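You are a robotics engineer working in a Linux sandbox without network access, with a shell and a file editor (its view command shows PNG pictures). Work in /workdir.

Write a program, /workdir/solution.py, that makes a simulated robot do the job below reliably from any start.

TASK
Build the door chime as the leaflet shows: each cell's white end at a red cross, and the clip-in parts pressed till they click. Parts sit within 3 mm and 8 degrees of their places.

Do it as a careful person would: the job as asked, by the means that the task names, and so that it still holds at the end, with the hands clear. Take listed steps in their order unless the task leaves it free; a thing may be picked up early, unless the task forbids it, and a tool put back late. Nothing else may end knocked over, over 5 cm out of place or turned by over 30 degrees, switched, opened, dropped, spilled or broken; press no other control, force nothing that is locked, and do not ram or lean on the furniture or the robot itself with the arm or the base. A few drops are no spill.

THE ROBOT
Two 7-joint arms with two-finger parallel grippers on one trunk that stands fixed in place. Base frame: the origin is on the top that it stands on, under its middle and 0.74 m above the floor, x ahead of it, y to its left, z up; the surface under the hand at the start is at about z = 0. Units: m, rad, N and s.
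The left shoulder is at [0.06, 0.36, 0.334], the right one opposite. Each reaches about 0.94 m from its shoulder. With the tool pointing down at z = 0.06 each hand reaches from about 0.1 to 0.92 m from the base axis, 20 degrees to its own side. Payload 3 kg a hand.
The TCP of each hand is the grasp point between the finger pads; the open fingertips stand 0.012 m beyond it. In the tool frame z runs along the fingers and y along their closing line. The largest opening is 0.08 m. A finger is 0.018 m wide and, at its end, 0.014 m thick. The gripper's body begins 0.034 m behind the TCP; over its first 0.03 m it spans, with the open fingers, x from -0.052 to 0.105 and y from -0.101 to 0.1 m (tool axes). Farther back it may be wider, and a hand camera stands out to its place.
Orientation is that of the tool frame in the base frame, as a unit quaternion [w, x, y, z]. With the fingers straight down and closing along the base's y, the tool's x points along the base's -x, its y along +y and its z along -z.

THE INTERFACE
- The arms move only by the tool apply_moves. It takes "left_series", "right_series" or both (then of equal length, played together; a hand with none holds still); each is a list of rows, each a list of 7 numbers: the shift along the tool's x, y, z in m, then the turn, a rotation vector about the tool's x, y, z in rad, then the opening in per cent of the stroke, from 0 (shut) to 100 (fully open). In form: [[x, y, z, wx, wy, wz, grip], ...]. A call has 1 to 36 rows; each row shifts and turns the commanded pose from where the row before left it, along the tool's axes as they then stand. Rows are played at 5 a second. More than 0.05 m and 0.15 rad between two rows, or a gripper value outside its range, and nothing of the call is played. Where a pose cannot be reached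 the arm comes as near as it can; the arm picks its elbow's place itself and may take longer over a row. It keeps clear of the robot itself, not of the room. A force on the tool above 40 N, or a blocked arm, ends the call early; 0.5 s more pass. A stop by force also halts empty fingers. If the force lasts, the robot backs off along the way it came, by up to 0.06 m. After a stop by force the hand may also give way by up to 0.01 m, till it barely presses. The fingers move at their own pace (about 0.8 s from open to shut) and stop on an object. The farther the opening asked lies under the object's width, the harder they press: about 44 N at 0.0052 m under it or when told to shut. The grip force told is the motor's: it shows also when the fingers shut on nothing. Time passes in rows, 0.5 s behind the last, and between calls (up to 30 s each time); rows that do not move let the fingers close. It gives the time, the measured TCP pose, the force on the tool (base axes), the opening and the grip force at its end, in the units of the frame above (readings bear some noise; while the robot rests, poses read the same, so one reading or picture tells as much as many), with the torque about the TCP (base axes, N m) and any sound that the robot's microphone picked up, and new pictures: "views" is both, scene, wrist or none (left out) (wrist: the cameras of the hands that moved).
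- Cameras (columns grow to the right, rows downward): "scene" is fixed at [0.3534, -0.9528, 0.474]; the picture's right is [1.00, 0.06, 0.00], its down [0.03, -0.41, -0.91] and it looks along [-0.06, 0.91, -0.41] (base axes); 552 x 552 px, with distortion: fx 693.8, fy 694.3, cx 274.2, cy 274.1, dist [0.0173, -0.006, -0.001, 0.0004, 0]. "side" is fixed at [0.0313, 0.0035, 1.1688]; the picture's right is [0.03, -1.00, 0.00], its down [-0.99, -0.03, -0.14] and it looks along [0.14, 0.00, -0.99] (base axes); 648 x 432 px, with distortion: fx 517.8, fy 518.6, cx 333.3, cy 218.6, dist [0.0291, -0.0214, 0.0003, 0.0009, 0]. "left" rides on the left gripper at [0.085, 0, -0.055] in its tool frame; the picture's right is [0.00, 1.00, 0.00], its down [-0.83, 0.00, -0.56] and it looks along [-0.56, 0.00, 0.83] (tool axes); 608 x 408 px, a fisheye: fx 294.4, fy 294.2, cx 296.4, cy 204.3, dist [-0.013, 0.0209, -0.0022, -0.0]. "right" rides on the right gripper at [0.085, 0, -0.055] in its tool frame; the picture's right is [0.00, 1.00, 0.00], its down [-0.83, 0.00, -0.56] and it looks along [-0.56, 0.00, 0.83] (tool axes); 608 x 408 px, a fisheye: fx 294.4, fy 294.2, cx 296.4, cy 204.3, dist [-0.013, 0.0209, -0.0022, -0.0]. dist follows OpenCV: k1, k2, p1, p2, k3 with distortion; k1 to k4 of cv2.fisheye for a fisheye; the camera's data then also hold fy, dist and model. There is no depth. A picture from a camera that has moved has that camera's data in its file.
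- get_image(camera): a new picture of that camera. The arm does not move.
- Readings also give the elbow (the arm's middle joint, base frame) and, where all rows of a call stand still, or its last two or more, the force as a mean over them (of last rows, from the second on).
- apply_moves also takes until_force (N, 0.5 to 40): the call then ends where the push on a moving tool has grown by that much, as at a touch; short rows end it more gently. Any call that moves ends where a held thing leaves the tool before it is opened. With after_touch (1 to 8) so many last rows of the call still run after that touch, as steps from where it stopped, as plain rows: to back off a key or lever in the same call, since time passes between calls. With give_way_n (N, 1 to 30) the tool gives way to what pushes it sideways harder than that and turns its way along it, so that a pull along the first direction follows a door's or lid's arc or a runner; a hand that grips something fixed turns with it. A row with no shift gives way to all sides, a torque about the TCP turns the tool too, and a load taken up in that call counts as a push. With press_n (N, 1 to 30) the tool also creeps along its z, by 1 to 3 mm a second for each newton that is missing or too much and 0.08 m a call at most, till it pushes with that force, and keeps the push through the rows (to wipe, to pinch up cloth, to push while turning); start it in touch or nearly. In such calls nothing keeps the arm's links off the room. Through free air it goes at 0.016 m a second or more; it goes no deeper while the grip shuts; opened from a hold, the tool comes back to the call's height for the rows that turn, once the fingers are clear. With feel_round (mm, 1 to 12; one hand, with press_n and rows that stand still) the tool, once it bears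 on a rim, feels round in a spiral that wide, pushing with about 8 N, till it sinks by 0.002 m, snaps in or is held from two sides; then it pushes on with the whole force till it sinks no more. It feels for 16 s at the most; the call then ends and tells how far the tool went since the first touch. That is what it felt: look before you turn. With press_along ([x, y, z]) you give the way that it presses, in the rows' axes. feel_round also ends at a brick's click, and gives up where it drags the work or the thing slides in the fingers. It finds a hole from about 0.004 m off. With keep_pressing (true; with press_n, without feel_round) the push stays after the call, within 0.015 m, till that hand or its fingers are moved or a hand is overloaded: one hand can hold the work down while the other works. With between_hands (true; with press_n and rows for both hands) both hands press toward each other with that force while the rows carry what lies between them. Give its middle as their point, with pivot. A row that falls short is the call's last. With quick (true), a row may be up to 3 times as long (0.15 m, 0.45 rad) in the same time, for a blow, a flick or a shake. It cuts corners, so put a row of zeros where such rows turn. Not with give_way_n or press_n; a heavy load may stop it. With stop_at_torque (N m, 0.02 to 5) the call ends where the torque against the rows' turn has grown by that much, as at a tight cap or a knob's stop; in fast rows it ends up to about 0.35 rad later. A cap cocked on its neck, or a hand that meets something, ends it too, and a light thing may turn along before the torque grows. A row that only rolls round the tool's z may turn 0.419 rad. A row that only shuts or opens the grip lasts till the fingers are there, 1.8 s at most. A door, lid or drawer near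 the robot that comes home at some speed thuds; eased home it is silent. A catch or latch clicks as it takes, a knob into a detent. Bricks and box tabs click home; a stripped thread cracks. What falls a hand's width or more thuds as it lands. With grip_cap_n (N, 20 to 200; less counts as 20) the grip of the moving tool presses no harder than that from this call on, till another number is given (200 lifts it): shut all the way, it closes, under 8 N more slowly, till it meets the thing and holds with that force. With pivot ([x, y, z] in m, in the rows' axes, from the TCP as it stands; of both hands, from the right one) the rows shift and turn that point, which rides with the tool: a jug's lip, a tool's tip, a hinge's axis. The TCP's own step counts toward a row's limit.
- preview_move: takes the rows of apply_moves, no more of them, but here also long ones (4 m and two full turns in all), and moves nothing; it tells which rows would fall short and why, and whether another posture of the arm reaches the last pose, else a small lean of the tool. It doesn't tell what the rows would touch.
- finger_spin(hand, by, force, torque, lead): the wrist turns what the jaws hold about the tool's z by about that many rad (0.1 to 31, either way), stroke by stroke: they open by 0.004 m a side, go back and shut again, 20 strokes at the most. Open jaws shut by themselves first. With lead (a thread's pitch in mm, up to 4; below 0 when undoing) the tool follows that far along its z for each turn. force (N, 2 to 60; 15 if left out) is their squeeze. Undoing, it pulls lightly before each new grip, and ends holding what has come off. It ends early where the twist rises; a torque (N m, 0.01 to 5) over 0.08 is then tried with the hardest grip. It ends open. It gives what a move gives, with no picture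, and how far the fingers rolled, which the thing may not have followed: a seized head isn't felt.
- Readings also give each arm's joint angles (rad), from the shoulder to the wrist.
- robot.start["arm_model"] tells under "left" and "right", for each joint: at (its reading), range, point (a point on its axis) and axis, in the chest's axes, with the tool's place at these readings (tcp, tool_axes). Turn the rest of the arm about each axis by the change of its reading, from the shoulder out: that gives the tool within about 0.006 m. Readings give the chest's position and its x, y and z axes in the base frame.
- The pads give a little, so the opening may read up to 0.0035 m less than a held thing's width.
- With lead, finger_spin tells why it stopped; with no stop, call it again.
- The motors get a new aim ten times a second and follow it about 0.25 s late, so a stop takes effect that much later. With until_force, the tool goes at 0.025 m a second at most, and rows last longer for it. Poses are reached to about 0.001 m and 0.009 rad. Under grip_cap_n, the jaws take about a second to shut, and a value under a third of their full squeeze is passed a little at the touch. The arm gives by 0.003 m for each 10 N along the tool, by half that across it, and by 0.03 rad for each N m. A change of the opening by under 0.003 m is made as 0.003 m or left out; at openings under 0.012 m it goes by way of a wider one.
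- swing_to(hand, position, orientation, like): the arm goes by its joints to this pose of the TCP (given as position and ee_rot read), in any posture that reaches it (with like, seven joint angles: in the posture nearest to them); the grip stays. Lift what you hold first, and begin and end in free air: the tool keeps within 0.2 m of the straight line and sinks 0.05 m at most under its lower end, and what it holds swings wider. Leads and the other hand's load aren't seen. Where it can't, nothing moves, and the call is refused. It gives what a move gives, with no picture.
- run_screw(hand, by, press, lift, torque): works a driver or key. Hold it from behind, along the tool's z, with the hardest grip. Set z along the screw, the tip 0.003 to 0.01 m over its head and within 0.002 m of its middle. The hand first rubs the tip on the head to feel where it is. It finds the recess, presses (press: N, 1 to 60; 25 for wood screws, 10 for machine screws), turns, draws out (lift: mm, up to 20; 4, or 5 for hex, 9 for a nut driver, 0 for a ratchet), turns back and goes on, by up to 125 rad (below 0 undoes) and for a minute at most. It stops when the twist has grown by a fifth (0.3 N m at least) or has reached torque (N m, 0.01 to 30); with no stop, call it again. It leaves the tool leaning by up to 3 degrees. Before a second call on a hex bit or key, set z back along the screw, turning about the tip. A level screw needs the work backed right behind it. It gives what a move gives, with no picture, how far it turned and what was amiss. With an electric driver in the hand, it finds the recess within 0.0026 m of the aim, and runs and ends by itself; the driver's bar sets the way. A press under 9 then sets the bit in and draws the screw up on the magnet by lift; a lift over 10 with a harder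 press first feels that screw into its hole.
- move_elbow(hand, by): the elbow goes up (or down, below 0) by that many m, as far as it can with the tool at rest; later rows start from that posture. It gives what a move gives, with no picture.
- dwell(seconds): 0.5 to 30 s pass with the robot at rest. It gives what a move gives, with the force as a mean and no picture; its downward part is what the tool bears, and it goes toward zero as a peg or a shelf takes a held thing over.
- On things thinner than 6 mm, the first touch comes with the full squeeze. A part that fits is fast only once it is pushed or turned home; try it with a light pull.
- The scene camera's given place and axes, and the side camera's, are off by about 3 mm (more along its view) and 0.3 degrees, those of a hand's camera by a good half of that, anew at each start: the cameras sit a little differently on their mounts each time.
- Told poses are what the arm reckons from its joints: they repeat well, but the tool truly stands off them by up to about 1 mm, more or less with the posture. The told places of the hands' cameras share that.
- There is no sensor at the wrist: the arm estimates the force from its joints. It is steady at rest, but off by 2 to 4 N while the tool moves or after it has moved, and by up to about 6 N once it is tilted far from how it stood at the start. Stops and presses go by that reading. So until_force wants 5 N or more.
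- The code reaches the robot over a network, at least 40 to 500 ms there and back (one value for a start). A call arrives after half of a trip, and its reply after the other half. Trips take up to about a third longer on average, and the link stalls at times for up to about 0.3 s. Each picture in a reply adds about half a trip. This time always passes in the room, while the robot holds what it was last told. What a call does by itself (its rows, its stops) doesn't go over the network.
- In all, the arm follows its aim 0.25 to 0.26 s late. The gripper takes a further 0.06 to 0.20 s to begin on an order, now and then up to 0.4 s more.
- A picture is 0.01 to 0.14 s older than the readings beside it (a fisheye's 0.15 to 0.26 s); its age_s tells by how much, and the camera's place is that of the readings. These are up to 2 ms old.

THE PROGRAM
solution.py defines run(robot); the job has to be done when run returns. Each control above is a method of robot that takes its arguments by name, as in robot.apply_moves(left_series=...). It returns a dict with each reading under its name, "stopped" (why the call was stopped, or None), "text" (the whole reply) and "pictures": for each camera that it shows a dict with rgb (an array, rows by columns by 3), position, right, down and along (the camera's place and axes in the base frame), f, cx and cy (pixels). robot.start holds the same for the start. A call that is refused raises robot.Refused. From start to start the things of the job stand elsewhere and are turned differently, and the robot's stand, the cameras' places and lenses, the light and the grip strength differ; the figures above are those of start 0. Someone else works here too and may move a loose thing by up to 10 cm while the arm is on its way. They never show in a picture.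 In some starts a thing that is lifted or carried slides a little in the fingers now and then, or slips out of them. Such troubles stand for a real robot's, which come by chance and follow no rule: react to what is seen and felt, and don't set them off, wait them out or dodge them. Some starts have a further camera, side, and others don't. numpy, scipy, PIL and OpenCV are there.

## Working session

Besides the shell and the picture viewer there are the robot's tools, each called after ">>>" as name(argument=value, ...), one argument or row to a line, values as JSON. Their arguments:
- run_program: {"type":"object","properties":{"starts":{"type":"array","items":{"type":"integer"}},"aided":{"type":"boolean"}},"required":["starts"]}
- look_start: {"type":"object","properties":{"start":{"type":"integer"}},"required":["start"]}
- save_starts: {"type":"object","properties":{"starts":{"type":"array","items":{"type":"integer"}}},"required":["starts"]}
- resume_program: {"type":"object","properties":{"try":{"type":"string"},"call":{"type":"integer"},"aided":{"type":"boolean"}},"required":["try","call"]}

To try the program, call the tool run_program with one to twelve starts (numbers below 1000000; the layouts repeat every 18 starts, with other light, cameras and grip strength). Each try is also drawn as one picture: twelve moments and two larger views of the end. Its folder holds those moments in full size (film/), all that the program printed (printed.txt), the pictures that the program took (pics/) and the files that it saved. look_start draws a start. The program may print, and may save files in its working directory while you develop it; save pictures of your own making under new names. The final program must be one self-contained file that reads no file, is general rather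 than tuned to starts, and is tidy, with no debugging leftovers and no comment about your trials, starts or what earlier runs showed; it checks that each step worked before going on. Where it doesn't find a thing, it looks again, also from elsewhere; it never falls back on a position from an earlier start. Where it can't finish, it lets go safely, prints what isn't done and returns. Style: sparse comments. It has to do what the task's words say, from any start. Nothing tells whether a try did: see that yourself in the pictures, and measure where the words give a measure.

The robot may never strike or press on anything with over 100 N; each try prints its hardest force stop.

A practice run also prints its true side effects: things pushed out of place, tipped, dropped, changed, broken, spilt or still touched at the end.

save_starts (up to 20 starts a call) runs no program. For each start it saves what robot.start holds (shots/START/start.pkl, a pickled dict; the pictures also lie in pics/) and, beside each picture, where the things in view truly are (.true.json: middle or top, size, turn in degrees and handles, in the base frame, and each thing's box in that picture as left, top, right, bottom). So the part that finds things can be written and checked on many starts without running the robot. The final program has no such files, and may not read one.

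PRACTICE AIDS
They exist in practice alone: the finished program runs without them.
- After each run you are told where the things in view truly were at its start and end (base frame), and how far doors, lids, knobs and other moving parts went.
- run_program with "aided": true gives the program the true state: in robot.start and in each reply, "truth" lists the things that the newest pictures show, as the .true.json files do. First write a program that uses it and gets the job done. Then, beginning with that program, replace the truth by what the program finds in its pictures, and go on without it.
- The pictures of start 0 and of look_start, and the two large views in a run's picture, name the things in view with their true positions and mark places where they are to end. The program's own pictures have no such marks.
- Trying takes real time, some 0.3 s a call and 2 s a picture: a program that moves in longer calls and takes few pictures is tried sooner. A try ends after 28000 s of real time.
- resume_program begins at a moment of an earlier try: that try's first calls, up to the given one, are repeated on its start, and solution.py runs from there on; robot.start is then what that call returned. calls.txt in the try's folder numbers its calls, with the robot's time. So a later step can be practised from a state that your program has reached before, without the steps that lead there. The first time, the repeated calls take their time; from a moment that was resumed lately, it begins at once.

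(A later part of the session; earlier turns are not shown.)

```bash
cd /workdir; ls; cat final.sh; cat build.sh; wc -l src/*; ls runs | tail -15
```

```text
__pycache__
ba.py
bb.py
bc.py
bs.py
build.sh
bundle.py
cal.py
ck.py
crop.py
cs.py
dev.py
dr.py
e1.py
ed.py
exp
fake.py
fake0.py
fb.py
fb2.py
fb3.py
fb4.py
fin.py
final.sh
fk.sh
gt.py
ho.py
kin0.py
l2.sh
lb.sh
lf.py
lg.sh
lib0.py
m_parts.py
m_plate.py
m_plate2.py
m_plate3.py
mc.py
mc2.py
mc3.py
mksub.py
mktruth.py
nw.py
pb.py
pd.py
picks.py
pics
plan_test.py
plate_fit.pkl
plate_fit3.pkl
pt.py
rp.py
runs
sb.py
shots
show.py
show2.py
solution.py
src
src_bak1
src_bak10
src_bak11
src_bak12
src_bak13
src_bak14
src_bak15
src_bak16
src_bak2
src_bak3
src_bak4
src_bak5
src_bak6
src_bak7
src_bak8
src_bak9
start0
sv.py
sv2.py
t1.py
t2.py
t3.py
t4.py
t5.py
t6.py
t7.py
t8.py
t9.py
tcrop.py
ti.py
tm.py
truth.py
ts.py
ts2.py
v
vis.py
wg.py
x.py
#!/bin/bash
# joins the sources, without the notes, into solution.py
cat src/*.py | grep -v "^ *note(" > solution.py; python -m py_compile solution.py && wc -l solution.py
#!/bin/bash
# build.sh [extra files]: joins the sources (and an experiment) into solution.py
cat src/*.py "$@" > solution.py; python -m py_compile solution.py && wc -l solution.py
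   133 src/a_geom.py
   131 src/b_models.py
   243 src/c_view.py
   154 src/c_wfind.py
   228 src/c_xchart.py
    86 src/d_arm.py
   119 src/e_room.py
   294 src/f_move.py
   123 src/g_grips.py
   232 src/h_bench.py
   118 src/i_plan.py
   586 src/j_work.py
  2447 total
028_start136
028_start137
029_start3
030_start138
030_start139
030_start140
030_start141
030_start142
030_start143
030_start144
030_start145
030_start146
030_start147
030_start148
030_start149
```

```bash
cd /workdir; cat src/j_work.py
```

```text
# ---------------------------------------------------------------- looking about

CLOSE = ((0.16, 0), (0.21, 0), (0.2, 25), (0.2, -20), (0.22, 50), (0.28, 0), (0.3, 30), (0.3, 55), (0.3, -20), (0.42, 20))
WIDE = ((0.3, 25), (0.3, 0), (0.3, 55), (0.42, 20), (0.45, 0), (0.4, -10))
ACROSS = ((0.22, 0), (0.22, 50), (0.28, 0), (0.3, 55), (0.24, 35), (0.24, -20), (0.3, 20), (0.42, 20))
OVERVIEW = ((0.57, 0.47, 0.46, 10), (0.28, 0.47, 0.41, 34), (0.28, 0.15, 0.41, 34), (0.57, 0.15, 0.46, 10))
NEARLY_STILL = (3 * MM, 3 * MM, 0.5 * MM, FIXED, FIXED, 0.02)


def aimed(point, distance, lean, yaw):
    """The tool's pose at which its camera looks at a point from that distance."""
    axes = yawed(yaw, rot(lean * DEG * EY) @ DOWN)
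    return frame(point - axes @ (CAMERA[:3, 3] + distance * CAMERA[:3, 2]), axes)


def heading(tool):
    return np.arctan2(-tool[0, 1], tool[1, 1])


def levelled(kind, pose, like):
    """The pose, lying as flat and as high as the other one."""
    up = up_axis(like)
    axes = Rotation.align_vectors([like[:3, :3] @ up], [pose[:3, :3] @ up])[0].as_matrix() @ pose[:3, :3]
    return frame(np.r_[apply(pose, kind.centre)[:2], apply(like, kind.centre)[2]] - axes @ kind.centre, axes)


class Scout(Bench):
    """Takes the cameras about and keeps the bench up to date."""

    def park(self, arm):
        if not arm.parked():
            arm.swing_clear(self.room(arm), [arm.parking])

    def allows(self, arm, tool, margin):
        """Whether the robot would let the tool come down to a pose close to its body, and closer by the margin."""
        self.park(self.other(arm))
        poses = [shifted(tool, height * EZ - margin * way_out(tool)) for height in np.linspace(0, RISE, 4)]
        return all("no clear posture" not in arm.preview([pose]) for pose in poses)

    def go(self, arm, goal, rise=0.0):
        self.park(self.other(arm))
        return arm.travel(self.room(arm), goal, rise)

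    def look(self, point, stances=CLOSE, unlike=(), arms=None, across=None):
        """A view of a point from one of the stances (distance, lean), from another side than the given views.

        across: the frame of a part, across whose length the camera is to look."""
        def fresh(tool, view):
            if across is not None:
                return np.linalg.norm(np.cross(sight_plane(tool @ CAMERA, across), sight_plane(view.pose, across))) > 0.42
            return gap(tool, view.tool)[1] > 1.0 and (len(unlike) > 1 or abs(np.sin(heading(tool) - heading(view.tool))) > 0.6)

        def outlooks():
            hand = hand_boxes(0.08)
            turns = (0, 30, -30, 60, -60, 90, -90, 135, -135, 180) if across is None else (0, 180, 30, -30, 150, -150, 55, -55, 125, -125)
            for (distance, lean), arm in itertools.product(stances, arms or self.arms_for(point)):
                room, away = self.room(arm, planning=True), point - arm.chain.base[:3, 3]
                handy = np.arctan2(away[1], away[0]) if arm.parked() else heading(arm.pose)
                handy = handy if across is None else heading(across) + np.pi * (np.floor((handy - heading(across)) / np.pi) + 0.5)
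                for turn in np.radians(turns):
                    tool = aimed(point, distance, lean, handy + turn)
                    if (all(fresh(tool, view) for view in unlike) and room.tool_gaps(tool[None], hand)[0] > 0.02
                            and entries(room, tool, 0.0, hand, easy=True)):
                        yield arm, tool
                        break
        for arm, tool in itertools.islice(outlooks(), 3):
            with contextlib.suppress(Trouble):
                arm.opening = 0.08
                return self.go(arm, tool)
        raise Trouble("no camera can be brought there")

    def overview(self, arm, shift):
        """Views of this arm's half of the table from high up."""
        views, side = [], np.sign(arm.chain.base[1, 3])
        for x, y, distance, lean in OVERVIEW:
            with contextlib.suppress(Trouble):
                views.append(self.go(arm, aimed(np.array([x, side * y, 0]) + shift, distance, lean, 0)))
        return views

    def survey(self):
        for arm in self.arms:
            arm.draw_back()
        taken = {arm: [] for arm in self.arms[::-1]}
        for shift in ((0, 0, 0), (-0.04, 0.12, 0), (-0.04, -0.12, 0)):
            for arm in taken:
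                taken[arm] += self.overview(arm, shift)
            views = sum(taken.values(), [])
            self.plate, self.leaflet = (find_plate(views), find_leaflet(views)) if views else (None, None)
            if self.plate is not None and self.leaflet is not None:
                break
        else:
            raise Trouble("the back plate or the leaflet is not to be seen")
        for arm in self.arms:
            self.tune(arm)
            for view in taken[arm]:
                view.mount = arm.mount
        leaflet = find_leaflet(views)
        self.leaflet = self.leaflet if leaflet is None else leaflet
        self.chart_table(views)

    def tune(self, arm):
        """Finds how the camera really sits on this hand."""
        views = []
        for _ in range(3):
            with contextlib.suppress(Trouble):
                views.append(self.look(self.plate[:3, 3], ((0.2, 0), (0.24, 15), (0.28, 0), (0.3, 30)), views, [arm]))
        if len(views) > 1:
            arm.mount, self.plate = calibrate(views, self.plate, self.scene()[1:])

    def follow_plate(self, view, far=False):
        """The plate lies loose on its mat, so it is measured anew, with the parts that sit in it."""
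        riders = [(kind.shape, seat) for kind, seat in self.seated if kind not in BARS]
        others = self.scene()[1 + len(riders):]
        for attempt in range(2 + far):
            pose = self.plate if attempt < 2 else find_moved_plate(view, self.plate)
            sigma, reaches = (ON_TABLE, (24, 12, 6, 3, 2)) if attempt else (NEARLY_STILL, (5, 3, 2))
            for _ in range(4):
                last, (pose, quality) = pose, fit([view], PLATE, pose, others, sigma, reaches, riders=riders)
                if gap(last, pose)[0] < MM:
                    break
            note('plate', step_between(self.plate, pose), quality)
            if quality > 0.4:
                self.plate = frame((*pose[:2, 3], PLATE_TOP), yawed(np.arctan2(pose[1, 0], pose[0, 0])))
                return
        raise Trouble("the back plate is not where it was")

    def look_again(self, place):
        """Takes in what has changed round a place where something went wrong."""
        view = self.look(place * [1, 1, 0], WIDE)
        if np.linalg.norm((place - self.plate[:3, 3])[:2]) < 0.13:
            self.follow_plate(view, far=True)
        self.notice([view], anything=True)

    def search(self, kind, near):
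        """Looks for a part: round where it was last seen, then at unknown small things, then all over the table."""
        ring = [near + 0.13 * np.array([np.cos(angle), np.sin(angle), 0]) for angle in YAWS[::4]]
        looks = [(near, WIDE), (near, CLOSE)] + [(place, WIDE) for place in ring]
        looks += [(boxes.centres[0] * [1, 1, 0], CLOSE) for boxes in self.clutter if boxes.halves.max() < 0.06 and self.clearances(boxes.centres)[0] > 0]
        looks += [(self.plate[:3, 3] + (x, y, 0), WIDE) for y in (0, 0.28, 0.52, -0.28, -0.52) for x in (-0.13, 0.08, 0.3)]
        views = []
        for place, stances in looks:
            with contextlib.suppress(Trouble):
                views.append(self.look(place, stances, views[-1:] if stances is CLOSE else ()))
                self.notice(views[-1:])
                if kind in BARS:
                    self.notice_fallen_bar(views[-1], kind, place)
            if kind not in self.missing():
                return
        self.refuted = []
        raise Trouble(f"no {kind.name} is to be seen")

    def locate(self, view, part):
        """Measures a part that lies about where it was seen last; tells whether it is there."""
        kind = part.kind
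        if part.on_edge:
            chart = Chart(part.pose @ inverse(under_top(kind)), 0.125, 0.25 * MM)
            quality, top = find_top([view], kind, chart, np.arange(-3, 3.1, 0.25), self.scene(part), np.abs(chart.offsets[..., 1]) < 0.016)
            pose, found = top @ under_top(kind), quality > 0.3
        else:
            pose, quality = fit([view], kind.shape, part.pose, self.scene(part), ON_TABLE if part.fallen else part.sigma, (8, 4, 2))
            found = quality > 0.5
        note('locate', step_between(part.pose, pose), quality)
        if found:
            part.pose = pose
        return found or part.fallen

    def inspect_bar(self, part):
        """Measures a bar: in one view if it stands as it stood, else in several views across it. Tells whether it is there."""
        if part.on_edge and part.sigma is ON_TABLE and self.locate(self.look(part.centre, CLOSE[2:]), part):
            return True
        kind, scene, views = part.kind, self.scene(part), []
        best = (0.3, levelled_about(part.centre, part.pose[:3, 0]))
        with contextlib.suppress(Trouble):
            while len(views) < 2 or (len(views) < 4 and best[0] > 0.4):
                views.append(self.look(best[1][:3, 3], ACROSS, views[-2:], across=best[1]))
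                best = max(best, spot_bar(views[-1], kind, best[1][:3, 3], scene, self.worth_a_look), key=lambda option: option[0])
                note('bar', best[0], best[1][:3, 3], heading(best[1]) / DEG)
                pose = bar_pose(views, kind, best[1], scene) if len(views) > 1 else None
                if pose is not None:
                    part.pose, part.sigma = pose, ASKEW
                    note('bar pose', part.centre, np.arctan2(*part.pose[1::-1, 0]) / DEG, part.pose[2, 0] / DEG, part.pose[2, 2])
                    return True
        return False

    def inspect(self, part, views=()):
        """Makes sure how a part lies, or forgets it."""
        views, place, seen = list(views), part.centre, False
        if part.kind in BARS:
            part.checked = part.checked or self.inspect_bar(part)
        while len(views) < 3 and not part.checked and part in self.loose and part.kind not in BARS:
            try:
                views.append(self.look(place, CLOSE, views, across=side_on(part.kind, part.pose)))
            except Trouble:
                break
            self.notice(views[-1:])
            self.loose = [other for other in self.loose if part not in self.loose or not part.overlaps(other)]
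            sighting = self.recognise(views, part.kind.paint, place, part) if part in self.loose else None
            note('inspect', part.kind.name, sighting and (sighting.kind.name, up_axis(sighting.pose), sighting.quality, sighting.match, sighting.lead, sighting.sigma is ASKEW))
            if sighting:
                part.kind, part.pose, part.sigma, seen = sighting.kind, sighting.pose, sighting.sigma, True
                part.checked, place = sighting.lead > 0.04 and len(views) > (sighting.sigma is ASKEW or sighting.lead < 0.12), part.centre
        part.checked |= seen and part in self.loose
        if part.checked:
            self.clutter = [boxes for boxes in self.clutter if boxes.distances(part.centre[None]).min() > 0]
        else:
            self.loose = [other for other in self.loose if other is not part]
            self.last_seen[part.kind] = place
            self.refuted.append(place)
            raise Trouble(f"the {part.kind.name} is not where it was")


# ---------------------------------------------------------------- the work

IN_FINGERS = (2 * MM, 0.5 * MM, FIXED, FIXED, FIXED, 0.004)
PUSHES = (15, 26, 37, 40)
NEARLY_HOME, ON_RIM = 2.5 * MM, 4.5 * MM
RETRIES = np.array([(0, 0, 0), (0, 0, 0), (0, -0.7, 0), (0, 0.7, 0), (0, -1.3, 0), (0, 1.3, 0), (-1.4, 0, 0), (1.4, 0, 0)]) * MM


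class Builder(Scout):
    """Picks, puts and presses."""

    def pick(self, arm, part, grip, exactly=False):
        arm.opening, planned = grip.opening, part.pose
        self.last_aim = (arm, planned @ grip.pose)
        view = self.go(arm, planned @ grip.pose, part.headroom(planned @ grip.pose))
        part.checked = False
        if not self.locate(view, part) or np.dot(gap(planned, part.pose), (1, 0.04)) > 8 * MM:
            raise Trouble(f"the {part.kind.name} is not where it was")
        if marks_agree([view], part.kind, part.pose, self.scene(part)) < 0:
            self.last_aim = None
            self.inspect(part, [view])
            raise Trouble(f"the {part.kind.name} lies the other way round")
        goal = part.pose @ grip.pose
        to_table = goal[2, 3] < FINGERTIP + MM
        arm.lower(shifted(goal, 4 * MM * EZ * to_table))
        if to_table and gap(arm.pose, goal)[0] < 6.5 * MM:
            arm.glide(line(arm.pose, goal, 0.5 * MM))
        note('at part', step_between(goal, arm.pose))
        if gap(arm.pose, goal)[0] > (4 if to_table else 2.5) * MM:
            raise Trouble(f"the fingers met something on their way to the {part.kind.name}")
        arm.opening, look = 0.0, exactly and part.kind not in BARS
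        reply = arm.play([arm.pose], look)
        note('width', arm.width - grip.width)
        widest = grip.width + 2 * MM if self.on_plate(part.centre) else grip.span + 1.5 * MM
        if reply["stopped"] or not grip.least < arm.width < widest:
            arm.rise(part.headroom(arm.pose), grip.opening)
            raise Trouble(f"the fingers did not get the {part.kind.name}")
        self.loose.remove(part)
        arm.held, part.jammed = part, False
        hold = inverse(part.pose) @ arm.pose
        part.in_hand = part.shown = inverse(squared(part.kind, hold, grip.across) if arm.width < grip.width + 2 * MM else hold)
        if look:
            self.check_hold(part, arm.view(reply), 2 * MM)
        if arm.play(line(arm.pose, shifted(arm.pose, RISE * EZ), 0.03, ease=True))["stopped"]:
            if self.still_holds(arm):
                arm.lower(goal)
                self.let_go(arm, grip.opening)
            raise Trouble(f"the {part.kind.name} did not come along")

    def check_hold(self, part, view, play):
        """Makes sure that the held part shows between the pads where it showed last."""
        pose, quality = fit([view], part.kind.shape, view.tool @ part.in_hand, self.scene(part), IN_FINGERS, (8, 4, 2), view.tool[:3, :3])
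        last, part.shown = part.shown, inverse(view.tool) @ pose
        note('hold', step_between(last, part.shown), quality)
        if quality < 0.45 - 0.1 * part.setbacks or gap(last, part.shown)[0] > play + 0.5 * MM * part.setbacks:
            raise Trouble(f"the {part.kind.name} has slid in the fingers")

    def let_go(self, arm, opening, look=False):
        part, arm.held = arm.held, None
        part.pose = arm.pose @ part.in_hand
        self.loose.append(part)
        return arm.rise(part.headroom(arm.pose), opening, look)

    def carry(self, arm, pose):
        """Brings the held part over a pose, and gives the view there."""
< truncated lines 279-294 >
...ve):
        """The move's arm takes a bar by its faces out of the hand that holds it by its edges."""
        taker, part, kind, side = move.arm, giver.held, giver.held.kind, np.sign(giver.chain.base[1, 3])
        self.park(taker)
        giver.swing_clear(self.room(giver), [giver.offering])
        hold = frame((0.035, 0, kind.centre[2] - kind.seat_height))
        tool = giver.pose @ frame(apply(part.in_hand, kind.centre), np.c_[-EX, side * EZ, side * EY]) @ hold
        taker.opening = 0.03
        taker.travel(self.room(taker), tool @ frame(-0.08 * EZ))
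        taker.play(line(taker.pose, tool, 0.005), until_force=10)
        note('taker', step_between(tool, taker.pose))
        if gap(taker.pose, tool)[0] < 2.5 * MM:
            taker.opening = 0.0
            taker.play([taker.pose])
        note('taker', taker.width, giver.width)
        if not 0.5 * MM < taker.width < 5 * MM:
            taker.leave(0.03)
            raise Trouble(f"the {kind.name} did not pass from hand to hand")
        giver.held, taker.held = None, part
        part.in_hand, part.sigma = inverse(frame(kind.centre, move.grip.pose[:3, :3]) @ hold), ASKEW
        giver.leave(0.05)

    def push(self, arm, kind, home, forces, limit):
        """Pushes down ever harder till the part clicks, is down, or proves to stand higher than the limit.

        home: the tool's pose once all is in. Tells how far above that the tool is."""
        arm.clicked = False
        for force in forces:
            depth = force / 2500
            arm.lower(shifted(home, -depth * EZ), force, depth + 7 * MM if force < PUSHES[-1] else 0.0)
            height = arm.pose[2, 3] - home[2, 3]
            note('push', force, step_between(home, arm.pose), arm.clicked)
            if arm.clicked or not (-3 if kind.clips else 1.2) * MM < height < limit:
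                break
        return 0.0 if arm.clicked else height

    def ease_in(self, arm, home, forces):
        """Pushes the held part home, and works it to and fro where it stands on a rim. Tells how far above home it is."""
        kind, across = arm.held.kind, home[:3, 1]
        ways, highest_rim = ([across], 20 * MM) if kind is CELL else ([across, np.cross(across, EZ)], 11 * MM)
        height = self.push(arm, kind, home, forces, NEARLY_HOME)
        for _ in range(2):
            if NEARLY_HOME < height < highest_rim:
                low = shifted(home, (height - 3 * MM) * EZ)
                arm.play([low, low] + [shifted(low, side * 2.5 * MM * way) for way in ways for side in (1, 1, -1, -1, 0, 0)], until_force=30)
                note('wiggle', step_between(home, arm.pose), arm.clicked)
                height = 0.0 if arm.clicked else self.push(arm, kind, home, forces, NEARLY_HOME)
        return height

    def insert(self, arm, move):
        """Takes the held part down into its seat; tells how far above home it is then."""
        part, kind = arm.held, arm.held.kind
        view = self.carry(arm, shifted(move.pose, kind.let_go * EZ))
        for offset in RETRIES:
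            if kind not in BARS:
                self.check_hold(part, view, MM)
            self.follow_plate(view)
            home = self.plate @ move.seat @ inverse(part.in_hand) @ frame(offset)
            if kind.let_go:
                arm.lower(shifted(home, kind.let_go * EZ), 7, 6 * MM)
                note('bar down', step_between(home, arm.pose))
                height = arm.pose[2, 3] - home[2, 3]
            else:
                height = self.ease_in(arm, home, PUSHES[:1 if move.seat[2, 2] < 0.999 else 3])
            if height < max(ON_RIM, kind.let_go + 3 * MM):
                return height
            view = arm.rise(0.02, look=True)
        raise Trouble(f"the {kind.name} does not go into its place")

    def reach_in(self, tools):
        """Brings shut fingers over one of the tool poses, which are in the plate's frame; gives the arm, and that pose in the room."""
        def approaches():
            hand = hand_boxes(0.0)
            for arm in self.arms_for(self.plate[:3, 3]):
                room = self.room(arm, planning=True)
                for tool in sorted(tools, key=lambda tool: gap(arm.pose, self.plate @ tool)[1]):
                    near = shifted(self.plate @ tool, 3 * MM * EZ)
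                    if room.tool_gaps(near[None], hand)[0] > 0.5 * MM and entries(room, near, 0.03, hand):
                        yield arm, tool, near
        for arm, tool, near in itertools.islice(approaches(), 5):
            arm.opening = 0.0
            try:
                view = self.go(arm, near, 0.03)
            except Trouble:
                continue
            self.follow_plate(view)
            return arm, self.plate @ tool
        raise Trouble("no hand gets at the part in the plate")

    def press(self, kind, spot):
        """Presses on a part's top with shut fingers; tells how far above home it is then."""
        arm, tool = self.reach_in([spot @ frame((kind.top + FINGERTIP) * EZ, yawed(yaw, DOWN)) for yaw in YAWS[::3]])
        height = self.push(arm, kind, tool, PUSHES[:3 + kind.clips], ON_RIM + MM * kind.clips)
        arm.rise(0.03)
        return height

    def nudge(self, kind, seat, side):
        """Pushes one end of a bar, which lies on its stop, back to where it belongs."""
        beyond = (side * (kind.body[0] + 0.024), 0, kind.top - 5 * MM + FINGERTIP)
        arm, tool = self.reach_in([seat @ frame(beyond, yawed(yaw, DOWN)) for yaw in (0, np.pi)])
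        arm.lower(tool)
        start = arm.pose
        arm.play(line(start, shifted(tool, -0.0147 * side * (self.plate @ seat)[:3, 0]), 0.002), until_force=7)
        note('nudge', side, step_between(tool, start), step_between(tool, arm.pose))
        arm.glide(line(arm.pose, start))
        arm.rise(0.03)

    def press_home(self, kind, seat):
        """Presses a part, or a bar at both mounts; tells how far from home it is at worst."""
        if kind not in BARS:
            return self.press(kind, seat)
        for _ in range(3):
            heights = {side: self.press(kind, seat @ frame(side * 0.047 * EX)) for side in (1, -1)}
            if max(heights.values()) < NEARLY_HOME:
                break
            self.nudge(kind, seat, max(heights, key=heights.get))
        return max(heights.values(), key=abs)

    def settle(self, part, place, home=False):
        """Counts a part that stands in its seat as fitted, once it is pressed home; one that owes a click is looked at first."""
        seat = min((place @ twin for twin in part.kind.twins), key=lambda seat: gap(self.plate @ seat, part.pose)[1])
        self.loose.remove(part)
        self.seated.append((part.kind, seat))
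        height = 0.0
        for arm in self.arms:
            arm.clicked = home
        try:
            height = 0.0 if home else self.press_home(part.kind, seat)
            if abs(height) > NEARLY_HOME or (part.kind.clips and not part.checked and not any(arm.clicked for arm in self.arms)):
                raise Trouble(f"the {part.kind.name} is not home")
        except Trouble:
            self.seated.pop()
            self.loose.append(part)
            part.pose, part.sigma = self.plate @ seat, ASKEW
            part.checked = part.kind in BARS and height > -NEARLY_HOME and part.setbacks < 3
            part.jammed = height > NEARLY_HOME and not part.checked
            raise

    def in_seat(self, part, place):
        pose, play = self.plate @ place, (15 if part.kind in BARS else 3) * MM
        offset = (part.centre - apply(pose, part.kind.centre)) * [1, 1, 0.5]
        return np.linalg.norm(offset) < play and turn_between(part.kind, pose, part.pose) < 8 * DEG

    def set_down(self, arm):
        """Puts what the hand holds on the table; if that can't be done well, as gently as it can."""
        part, opening = arm.held, min(arm.width + 0.012, 0.08)
        now = arm.pose @ part.in_hand
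        places = Planner(self, part).puts(arm, arm.pose, inverse(part.in_hand), opening, up_axis(now))
        back = [part.pose @ frame(aside * MM * EY) for aside in ((0, 1.5, -1.5, 3, -3) if part.on_edge else (0,))]
        for pose in itertools.chain(back * (part.sigma is ON_TABLE), itertools.islice(places, 0, 30, 12)):
            with contextlib.suppress(Trouble):
                return self.put(arm, pose, opening)
            if not self.still_holds(arm):
                return None
            arm.back_off(self.room(arm), EZ, RISE)
        spot = self.spots(self.room(arm), now[:3, 3])[0]
        with contextlib.suppress(Trouble):
            low = arm.boxes()[1].carried(arm.pose[None]).lowest().min()
            self.go(arm, shifted(arm.pose, (spot - now[:3, 3]) * [1, 1, 0] + (3 * MM - low) * EZ), RISE)
        arm.lower(shifted(arm.pose, -arm.boxes()[1].carried(arm.pose[None]).lowest().min() * EZ))
        return self.let_go(arm, opening)

    def still_holds(self, arm):
        if arm.held and arm.width < (0.1 if arm.held.kind in BARS else 5) * MM:
            self.last_seen[arm.held.kind], arm.held = arm.pose[:3, 3] * [1, 1, 0], None
        return arm.held is not None

    def free_hands(self):
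        """After a trouble: gets each hand off whatever it touches, and empties it."""
        for arm in self.arms:
            if not arm.parked() or arm.held:
                arm.play([arm.pose])
                self.still_holds(arm)
                if arm.pose[2, 3] < 0.09:
                    arm.rise(RISE)
                if self.still_holds(arm):
                    part = arm.held
                    self.set_down(arm)
                    part.checked = False

    def make_room(self, part, place):
        """Takes another part that lies close to that place out of the way."""
        for other in sorted(self.loose, key=lambda other: other.distance(place)):
            if other is not part and other.kind not in BARS and other.distance(place) < 0.1:
                other.checked = False
                self.inspect(other)
                planner = Planner(self, other)
                planner.spots = [spot for spot in planner.spots if np.linalg.norm(spot - place) > 0.16]
                move = planner.aside()
                if move:
                    self.pick(move.arm, other, move.grip)
                    return self.put(move.arm, move.pose, move.grip.opening)
        part.checked = False
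        raise Trouble(f"no way to bring the {part.kind.name} to its place")

    def choose(self, kind, place):
        """The handiest part of that kind, or one that may have been taken for another; failing that, it searches."""
        def candidates():
            return [part for part in self.loose if part.kind is kind or (part.kind.paint == kind.paint and not part.checked)]
        if not candidates() or (kind in self.missing() and kind in self.last_seen):
            try:
                self.search(kind, self.last_seen.setdefault(kind, self.plate[:3, 3]))
            finally:
                del self.last_seen[kind]
        return min(candidates(), key=lambda part: (
            part.kind is not kind, not self.in_seat(part, place), part.setbacks // 3, not part.checked,
            min(arm.strain(part.centre) + 0.3 * arm.parked() for arm in self.arms)))

    def plan(self, part, place, shunned):
        """The part's next move; where there is none, room is made for one."""
        for avoided, easy in [(shunned, True), (shunned, False), ((), False)][:2 + bool(shunned)]:
            planner = Planner(self, part, avoided, easy)
            move = planner.toward(place)
            if move:
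                return move
        return self.make_room(part, part.centre if planner.last_moves else (self.plate @ place)[:3, 3])

    def advance(self, kind, place, shunned):
        """Makes one move toward a step of the leaflet; tells whether the step is done."""
        part = self.choose(kind, place)
        part.setbacks += 1
        self.inspect(part)
        if part.kind is not kind:
            return False
        if self.in_seat(part, place) and not part.jammed:
            self.settle(part, place)
            return True
        beside = [other.kind for other in self.loose if other.distance(part.centre) < (0.04 if part.on_edge else 0.07)]
        if kind is LONG_BAR and SHORT_BAR in beside and part.setbacks % 2:
            self.install(*STEPS[-1])  # The leaflet leaves the order of the bars free.
            return False
        move = self.plan(part, place, shunned)
        if move is None:
            return False
        note('move', kind.name, move.arm.side, part.centre, up_axis(part.pose), '->', move.pose[:3, 3], up_axis(move.pose), move.seat is not None, move.then is not None)
        self.pick(move.arm, part, move.grip, exactly=move.seat is not None)
        if move.then:
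            self.hand_over(move.arm, move.then)
            move = move.then
        if move.seat is None:
            self.put(move.arm, move.pose, move.grip.opening)
            self.put_downs.append(part.centre)
        else:
            height = self.insert(move.arm, move)
            view = self.let_go(move.arm, move.grip.width + 4 * MM, look=kind is CELL)
            if view and not (self.locate(view, part) and self.in_seat(part, place)):
                raise Trouble("the cell does not lie as it should")
            self.settle(part, place, move.arm.clicked if kind.clips else abs(height) < 1.2 * MM)
        part.setbacks -= 1
        return move.seat is not None

    def install(self, kind, place):
        shunned, troubles, self.refuted, self.put_downs = [], 0, [], []
        for _ in range(40):
            self.last_aim = None
            try:
                if self.advance(kind, place, shunned):
                    return
            except Trouble as trouble:
                print(f"{trouble}; trying again")
                troubles += 1
                if troubles > 14:
                    raise
                aim = self.last_aim
                shunned += [aim] if aim else []
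                with contextlib.suppress(Trouble):
                    self.free_hands()
                    if aim and kind not in self.missing():
                        self.look_again(aim[1][:3, 3])
        raise Trouble(f"the {kind.name} does not get to its place")

    def steps_left(self):
        return [(kind, place) for kind, place in STEPS if all(gap(place, seat)[0] > MM for _, seat in self.seated)]

    def withdraw(self):
        with contextlib.suppress(Trouble):
            self.free_hands()
        for arm in self.arms:
            with contextlib.suppress(Trouble):
                self.park(arm)


def run(robot):
    builder = Builder(robot)
    try:
        builder.survey()
        while builder.steps_left():
            builder.install(*builder.steps_left()[0])
        print("The door chime is built.")
    except Trouble as trouble:
        left = ", ".join(kind.name for kind, _ in builder.steps_left())
        print(f"Stopped, as {trouble}. Not fitted: {left}.")
    builder.withdraw()
```

```bash
cd /workdir; cat src/g_grips.py src/i_plan.py
```

```text
# ---------------------------------------------------------------- ways to hold a part

AXES = [sign * axis for axis in np.eye(3) for sign in (1, -1)]
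PAD = np.stack(np.meshgrid(np.linspace(-8, 8, 7), 0, np.linspace(-4, 11.5, 11)), -1).reshape(-1, 3) * MM
SKEWS = sorted(itertools.product((0, 20, -20, -28, 35, -35, 44, 52), (0, 15, -15, 30, -30, 37, -37), (0, 9, -9, 18, -18), (0, 1)),
               key=lambda skew: np.abs(skew) @ (0.3, 1, 2.5, 25))


def squared(kind, pose, across):
    """What becomes of the tool's pose in a part's frame when the pads shut and turn the part square to themselves."""
    squaring = Rotation.align_vectors([across], [pose[:3, 1]])[0].as_matrix()
    offset = squaring @ (pose[:3, 3] - kind.centre)
    return frame(kind.centre + offset - across * (offset @ across), squaring @ pose[:3, :3])


def span(kind, across, axes):
    """The opening at which pads that stand askew to a part first meet it."""
    x, y, z = np.abs(across @ axes)
    return 2 * kind.body @ np.abs(across) / y + 0.018 * x + 0.008 * z


class Grip:
    """A pose of the tool in a part's frame, the part's axis between the pads, its width there, and how far to open for it.

    margin: the room that has to be left round the hand."""

    def __init__(self, kind, pose, across, opening, margin=1.5 * MM):
        self.pose, self.across, self.shut, self.margin = pose, across, squared(kind, pose, across), margin
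        self.width, self.span, self.opening = 2 * kind.body @ np.abs(across), span(kind, across, pose[:3, :3]), min(opening, 0.08)
        self.least = max(self.width - 4 * MM, 0.5 * MM)


def up_axis(pose):
    return max(AXES, key=lambda axis: pose[2, :3] @ axis)


def tool_axes(closing, back):
    return np.c_[np.cross(back, closing), closing, -back]


def best_hold(kind, across, axes, ups, play, shallow=False):
    """The grip with these tool axes that has the most pad on the part and keeps the hand off the table under each up axis.

    shallow: the one that reaches least far and still has half as much pad on it."""
    half, slant, width = kind.body @ np.abs(across), across @ axes[:, 1], span(kind, across, axes)
    steps = np.stack(np.meshgrid(np.arange(-14, 15, 1.5), 0, np.arange(-30, 5)), -1).reshape(-1, 3) * MM @ axes.T
    steps -= np.outer((steps + 0.008 * axes[:, 2]) @ across / slant, axes[:, 1])
    hand = hand_boxes(min(width + play, 0.08))
    for up in ups:
        steps = steps[(kind.centre + steps) @ up + hand.lowest(axes.T @ up).min() > (kind.shape.corners @ up).min() + 1.8 * MM]
    pads = steps[:, None] + PAD @ axes.T
    faces = np.array([pads + ((side * half - pads @ across) / slant)[..., None] * axes[:, 1] for side in (1, -1)])
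    overlap = np.all(np.abs(faces) <= kind.body + 1e-6, (0, 3)).mean(1)
    own = Boxes.around(kind.shape.bounds)
    enough = (overlap >= max(0.2, 0.5 * shallow * overlap.max(initial=0))) & (width < 0.074)
    costs = 4 * np.linalg.norm(steps, axis=1) - overlap + 150 * shallow * steps @ axes[:, 2]
    for index in np.flatnonzero(enough)[np.argsort(costs[enough])]:
        pose = frame(kind.centre + steps[index], axes)
        if hand_boxes(width + 6 * MM).carried(pose[None]).gaps(own).min() > 1.4 * MM:
            return Grip(kind, pose, across, width + play)
    return None


@functools.cache
def turning_grips(kind, up, new_up):
    """Grips that pick a part up with one axis up and put it down with another; the tool leans between the two."""
    up, new_up = np.array(up), np.array(new_up)
    grips = [best_hold(kind, across, tool_axes(across, np.cos(lean) * up + np.sin(lean) * new_up), (up, new_up), 0.012)
             for lean in np.radians([35, 55, 45]) for across in AXES if abs(up @ new_up) + abs(across @ up) + abs(across @ new_up) < 0.5]
    grips = [grip for grip in grips if grip]
    return turning_grips(kind.foot, tuple(up), tuple(new_up)) if kind.foot and not grips else grips


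@functools.cache
def shifting_grips(kind, up, skew):
    """Grips that only move a part; skew: the tool's lean, its turn and tip against the part's sides, and whether it is shallow."""
    up, (lean, turn, tip), shallow = np.array(up), np.radians(skew[:3]), skew[3]
    grips = [best_hold(kind, across, rot(turn * up) @ rot(tip * np.cross(across, up)) @ rot(lean * across) @ tool_axes(across, up), (up,), 0.009, shallow)
             for across in AXES if abs(across @ up) < 0.5]
    return [grip for grip in grips if grip]


def unseating_grips(kind, up):
    """Grips for which there is room beside a part that stands in its seat, whichever way up."""
    over = frame(kind.centre, rot(np.arccos(up[2]) * EX)) @ frame(-kind.centre)
    return [Grip(kind, over @ grip.pose @ frame((aside * MM, 0, -lift * MM)), over[:3, :3] @ grip.across, grip.width + 6 * MM, 0.3 * MM)
            for lift in (4, 6) for aside in (0, 4, -4) for grip in seat_grips(kind)[:2] if kind.clips and abs(up[2]) > 0.5]


def table_grips(kind, up, new_up):
    if up @ new_up < 0.5:
        return turning_grips(kind, tuple(up), tuple(new_up))
    shifting = (shifting_grips(kind, tuple(up), skew) for skew in SKEWS)
    return itertools.chain(next(shifting), unseating_grips(kind, up), itertools.chain.from_iterable(shifting))


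@functools.cache
def turns_needed(kind, up, limit=2):
    """How many quarter turns stand a part up; 9 if there is no way."""
    if up[2] > 0.5:
        return 0
    if limit == 0 or not any(rest @ twin[:3, :3] @ up > 0.5 for rest in kind.rests for twin in kind.twins):
        return 9
    return min([1 + turns_needed(kind, tuple(axis), limit - 1) for axis in AXES if turning_grips(kind, up, tuple(axis))] + [9])


def edge_grips(kind, pose, asides, dips=(6 * MM,)):
    """Grips on the long edges of a bar that lies flat, aside from its middle; the fingertips dip past it, or down to the table."""
    for dip, opening, aside, across in itertools.product(dips, (0.04, 0.033), asides, (EZ, -EZ)):
        tips = frame(kind.centre, tool_axes(across, EY)) @ frame(aside * EX)
        depth = np.clip((pose @ tips)[2, 3] + MM, 2.5 * MM, dip)
        yield Grip(kind, tips @ frame((depth - FINGERTIP) * EZ), across, opening)


@functools.cache
def seat_grips(kind):
    """Grips from straight above for putting a part in. A bar is taken so that the camera sees its near end."""
    across, width = np.eye(3)[kind.seat_axis], 2 * kind.body[kind.seat_axis]
    asides = (0, 3 * MM, -3 * MM) if kind is MOUNT else (kind.body[0] - 0.075,) if kind in BARS else (0,)
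    return [Grip(kind, frame(kind.seat_height * EZ, tool_axes(sign * across, EZ)) @ frame(aside * EX), sign * across, width + 0.012)
            for aside in asides for sign in (1, -1)]


# ---------------------------------------------------------------- planning a part's way to its place

RISE = 0.05
YAWS = np.arange(0, 360, 30) * DEG


class Move:
    """One pick and one put: the arm, its grip, and the part's pose afterwards (seat: that pose on the plate).

    then: the move of the other arm, if that takes the part over instead."""

    def __init__(self, arm, grip, pose, seat=None, then=None):
        self.arm, self.grip, self.pose, self.seat, self.then = arm, grip, pose, seat, then


class Planner:
    """Finds moves for a part. shunned: (arm, tool pose) pairs that are not to be used; easy: in easy postures only."""

    def __init__(self, bench, part, shunned=(), easy=False):
        self.bench, self.part, self.kind, self.shunned, self.easy = bench, part, part.kind, shunned, easy
        self.rooms = {arm: bench.room(arm, part, planning=True) for arm in bench.arms}
        self.reached, self.planned, self.last_moves = {}, {}, []
        self.spots = bench.spots(self.rooms[bench.arms[0]], part.centre)

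    def reaches(self, arm, tool, opening, margin, easy=True):
        room, hand = self.rooms[arm], hand_boxes(opening)
        key = (arm.side, tool.round(4).tobytes(), opening)
        if hand.carried(tool[None]).gaps(room.detail).min() < margin:
            return False
        if any(arm is other and np.dot(gap(tool, pose), (1, 0.05)) < 0.01 for other, pose in self.shunned):
            return False
        if key not in self.reached:
            self.reached[key] = (len(self.reached) < (400 if self.easy else 1500) and len(entries(room, tool, RISE, hand, easy=easy and self.easy)) > 0
                                 and (way_out(tool)[2] == 1 or self.bench.allows(arm, tool, 3 * MM * (easy and self.kind not in BARS))))
        return self.reached[key]

    def grasps(self, arm, pose, grip):
        """Whether the arm gets at the part in that pose, with nothing else between the fingers."""
        tool = pose @ grip.pose
        fingers = hand_boxes(grip.span + MM) + hand_boxes(grip.least)[4::4]
        return fingers.carried(tool[None]).gaps(self.rooms[arm].detail).min() > 0 and self.reaches(arm, tool, grip.opening, grip.margin)

    def seatings(self, place):
        """The ways to hold the part in its seat; where the hand has no room for that, it goes in a little tipped."""
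        plate = self.bench.plate
        for tips in ((0,), (6, -6, 9, -9)):
            moves = [Move(arm, grip, plate @ seat, seat) for tip in tips for grip in seat_grips(self.kind)
                     for arm in self.bench.arms_for(plate[:3, 3])
                     for seat in [place @ twin @ frame(axes=rot(tip * DEG * EX)) for twin in self.kind.twins]
                     if self.reaches(arm, shifted(plate @ seat @ grip.pose, self.kind.let_go * EZ), grip.width + 4 * MM, 0.5 * MM, False)]
            if moves:
                break
        return moves

    def first_move(self, pose, spare):
        """spare: how many moves may come before the seating."""
        key = (pose.round(4).tobytes(), spare)
        if key not in self.planned:
            upright = pose[2, 2] > (0.9 if self.kind in BARS else 0.95)
            last = (move for move in self.last_moves if upright and self.grasps(move.arm, pose, move.grip))
            ups = sorted((up for up in AXES if turns_needed(self.kind, tuple(up)) < spare),
                         key=lambda up: (turns_needed(self.kind, tuple(up)), self.kind.body @ np.abs(up)))
            staged = (move for up in ups for move in self.stagings(pose, up) if self.first_move(move.pose, spare - 1))
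            self.planned[key] = next(itertools.chain(last, staged), None)
        return self.planned[key]

    def stagings(self, pose, new_up):
        """Moves to a free spot on the table that leave the part with that axis up."""
        picks = ((arm, grip) for grip in table_grips(self.kind, up_axis(pose), new_up) for arm in self.bench.arms_for(pose[:3, 3])
                 if self.grasps(arm, pose, grip))
        for arm, grip in itertools.islice(picks, 3):
            for target in self.puts(arm, pose @ grip.pose, grip.shut, grip.opening, new_up):
                yield Move(arm, grip, target)

    def puts(self, arm, tool, hold, opening, up):
        """Poses on the table at which the arm can put the part down; hold: the tool's pose in the part's frame."""
        for spot in sorted(self.spots, key=lambda spot: arm.strain(spot) > 0.25):
            for target in sorted([self.kind.resting(up, yaw, spot) for yaw in YAWS], key=lambda target: gap(tool, target @ hold)[1]):
                clear = bulk_box(self.kind.shape, target).gaps(self.rooms[arm].detail).min() > 8 * MM
                if clear and self.reaches(arm, target @ hold, opening, 8 * MM):
                    yield target

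    def passings(self, pose):
        """Moves in which one arm lifts a flat bar near an end, for the other arm to take it by its faces and seat it."""
        grips = list(edge_grips(self.kind, pose, (0.062, 0.073, self.kind.body[0] - 0.009))) if abs(pose[2, 2]) < 0.25 else []
        return (Move(giver, grip, move.pose, then=move) for move in self.last_moves for giver in [self.bench.other(move.arm)]
                for grip in grips if self.grasps(giver, pose, grip))

    def layings(self):
        """Moves that take a bar from above, however it leans, and lay it down where it can be passed from hand to hand."""
        kind, pose = self.kind, self.part.pose
        flat, dip = flattened(kind, pose), kind.body[2] * abs(pose[2, 2]) + 5 * MM
        asides = sorted(np.arange(0.005 - kind.body[0], kind.body[0], 0.01), key=abs)
        for grip in edge_grips(kind, flat, asides, (dip, 3.5 * MM)):
            grip.least = 0.5 * MM if abs(pose[2, 2]) > 0.25 else grip.least
            for arm in self.bench.arms_for(flat[:3, 3]):
                if self.grasps(arm, flat, grip):
                    depth = -apply(grip.pose, FINGERTIP * EZ)[1]
                    for target in self.puts(arm, flat @ grip.pose, shifted(grip.pose, depth * EY), grip.opening, EY):
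                        if any(self.passings(target)):
                            self.part.pose = flat
                            yield Move(arm, grip, shifted(target, depth * EZ))

    def toward(self, place):
        """The first of the fewest moves that stand the part up and bring it to that place on the plate, or None."""
        self.last_moves = self.seatings(place)
        least = turns_needed(self.kind, tuple(up_axis(self.part.pose)))
        spares = range(least, min(least + 3, 5)) if self.last_moves and not self.part.fallen else ()
        moves = filter(None, (self.first_move(self.part.pose, spare) for spare in spares))
        if self.kind in BARS and self.last_moves and not (self.part.on_edge and self.part.sigma is ON_TABLE):
            moves = itertools.chain(moves, self.passings(self.part.pose), self.layings())
        return next(moves, None)

    def aside(self):
        """A move that only takes the part out of the way, or None."""
        return next(self.stagings(self.part.pose, up_axis(self.part.pose)), None)
```

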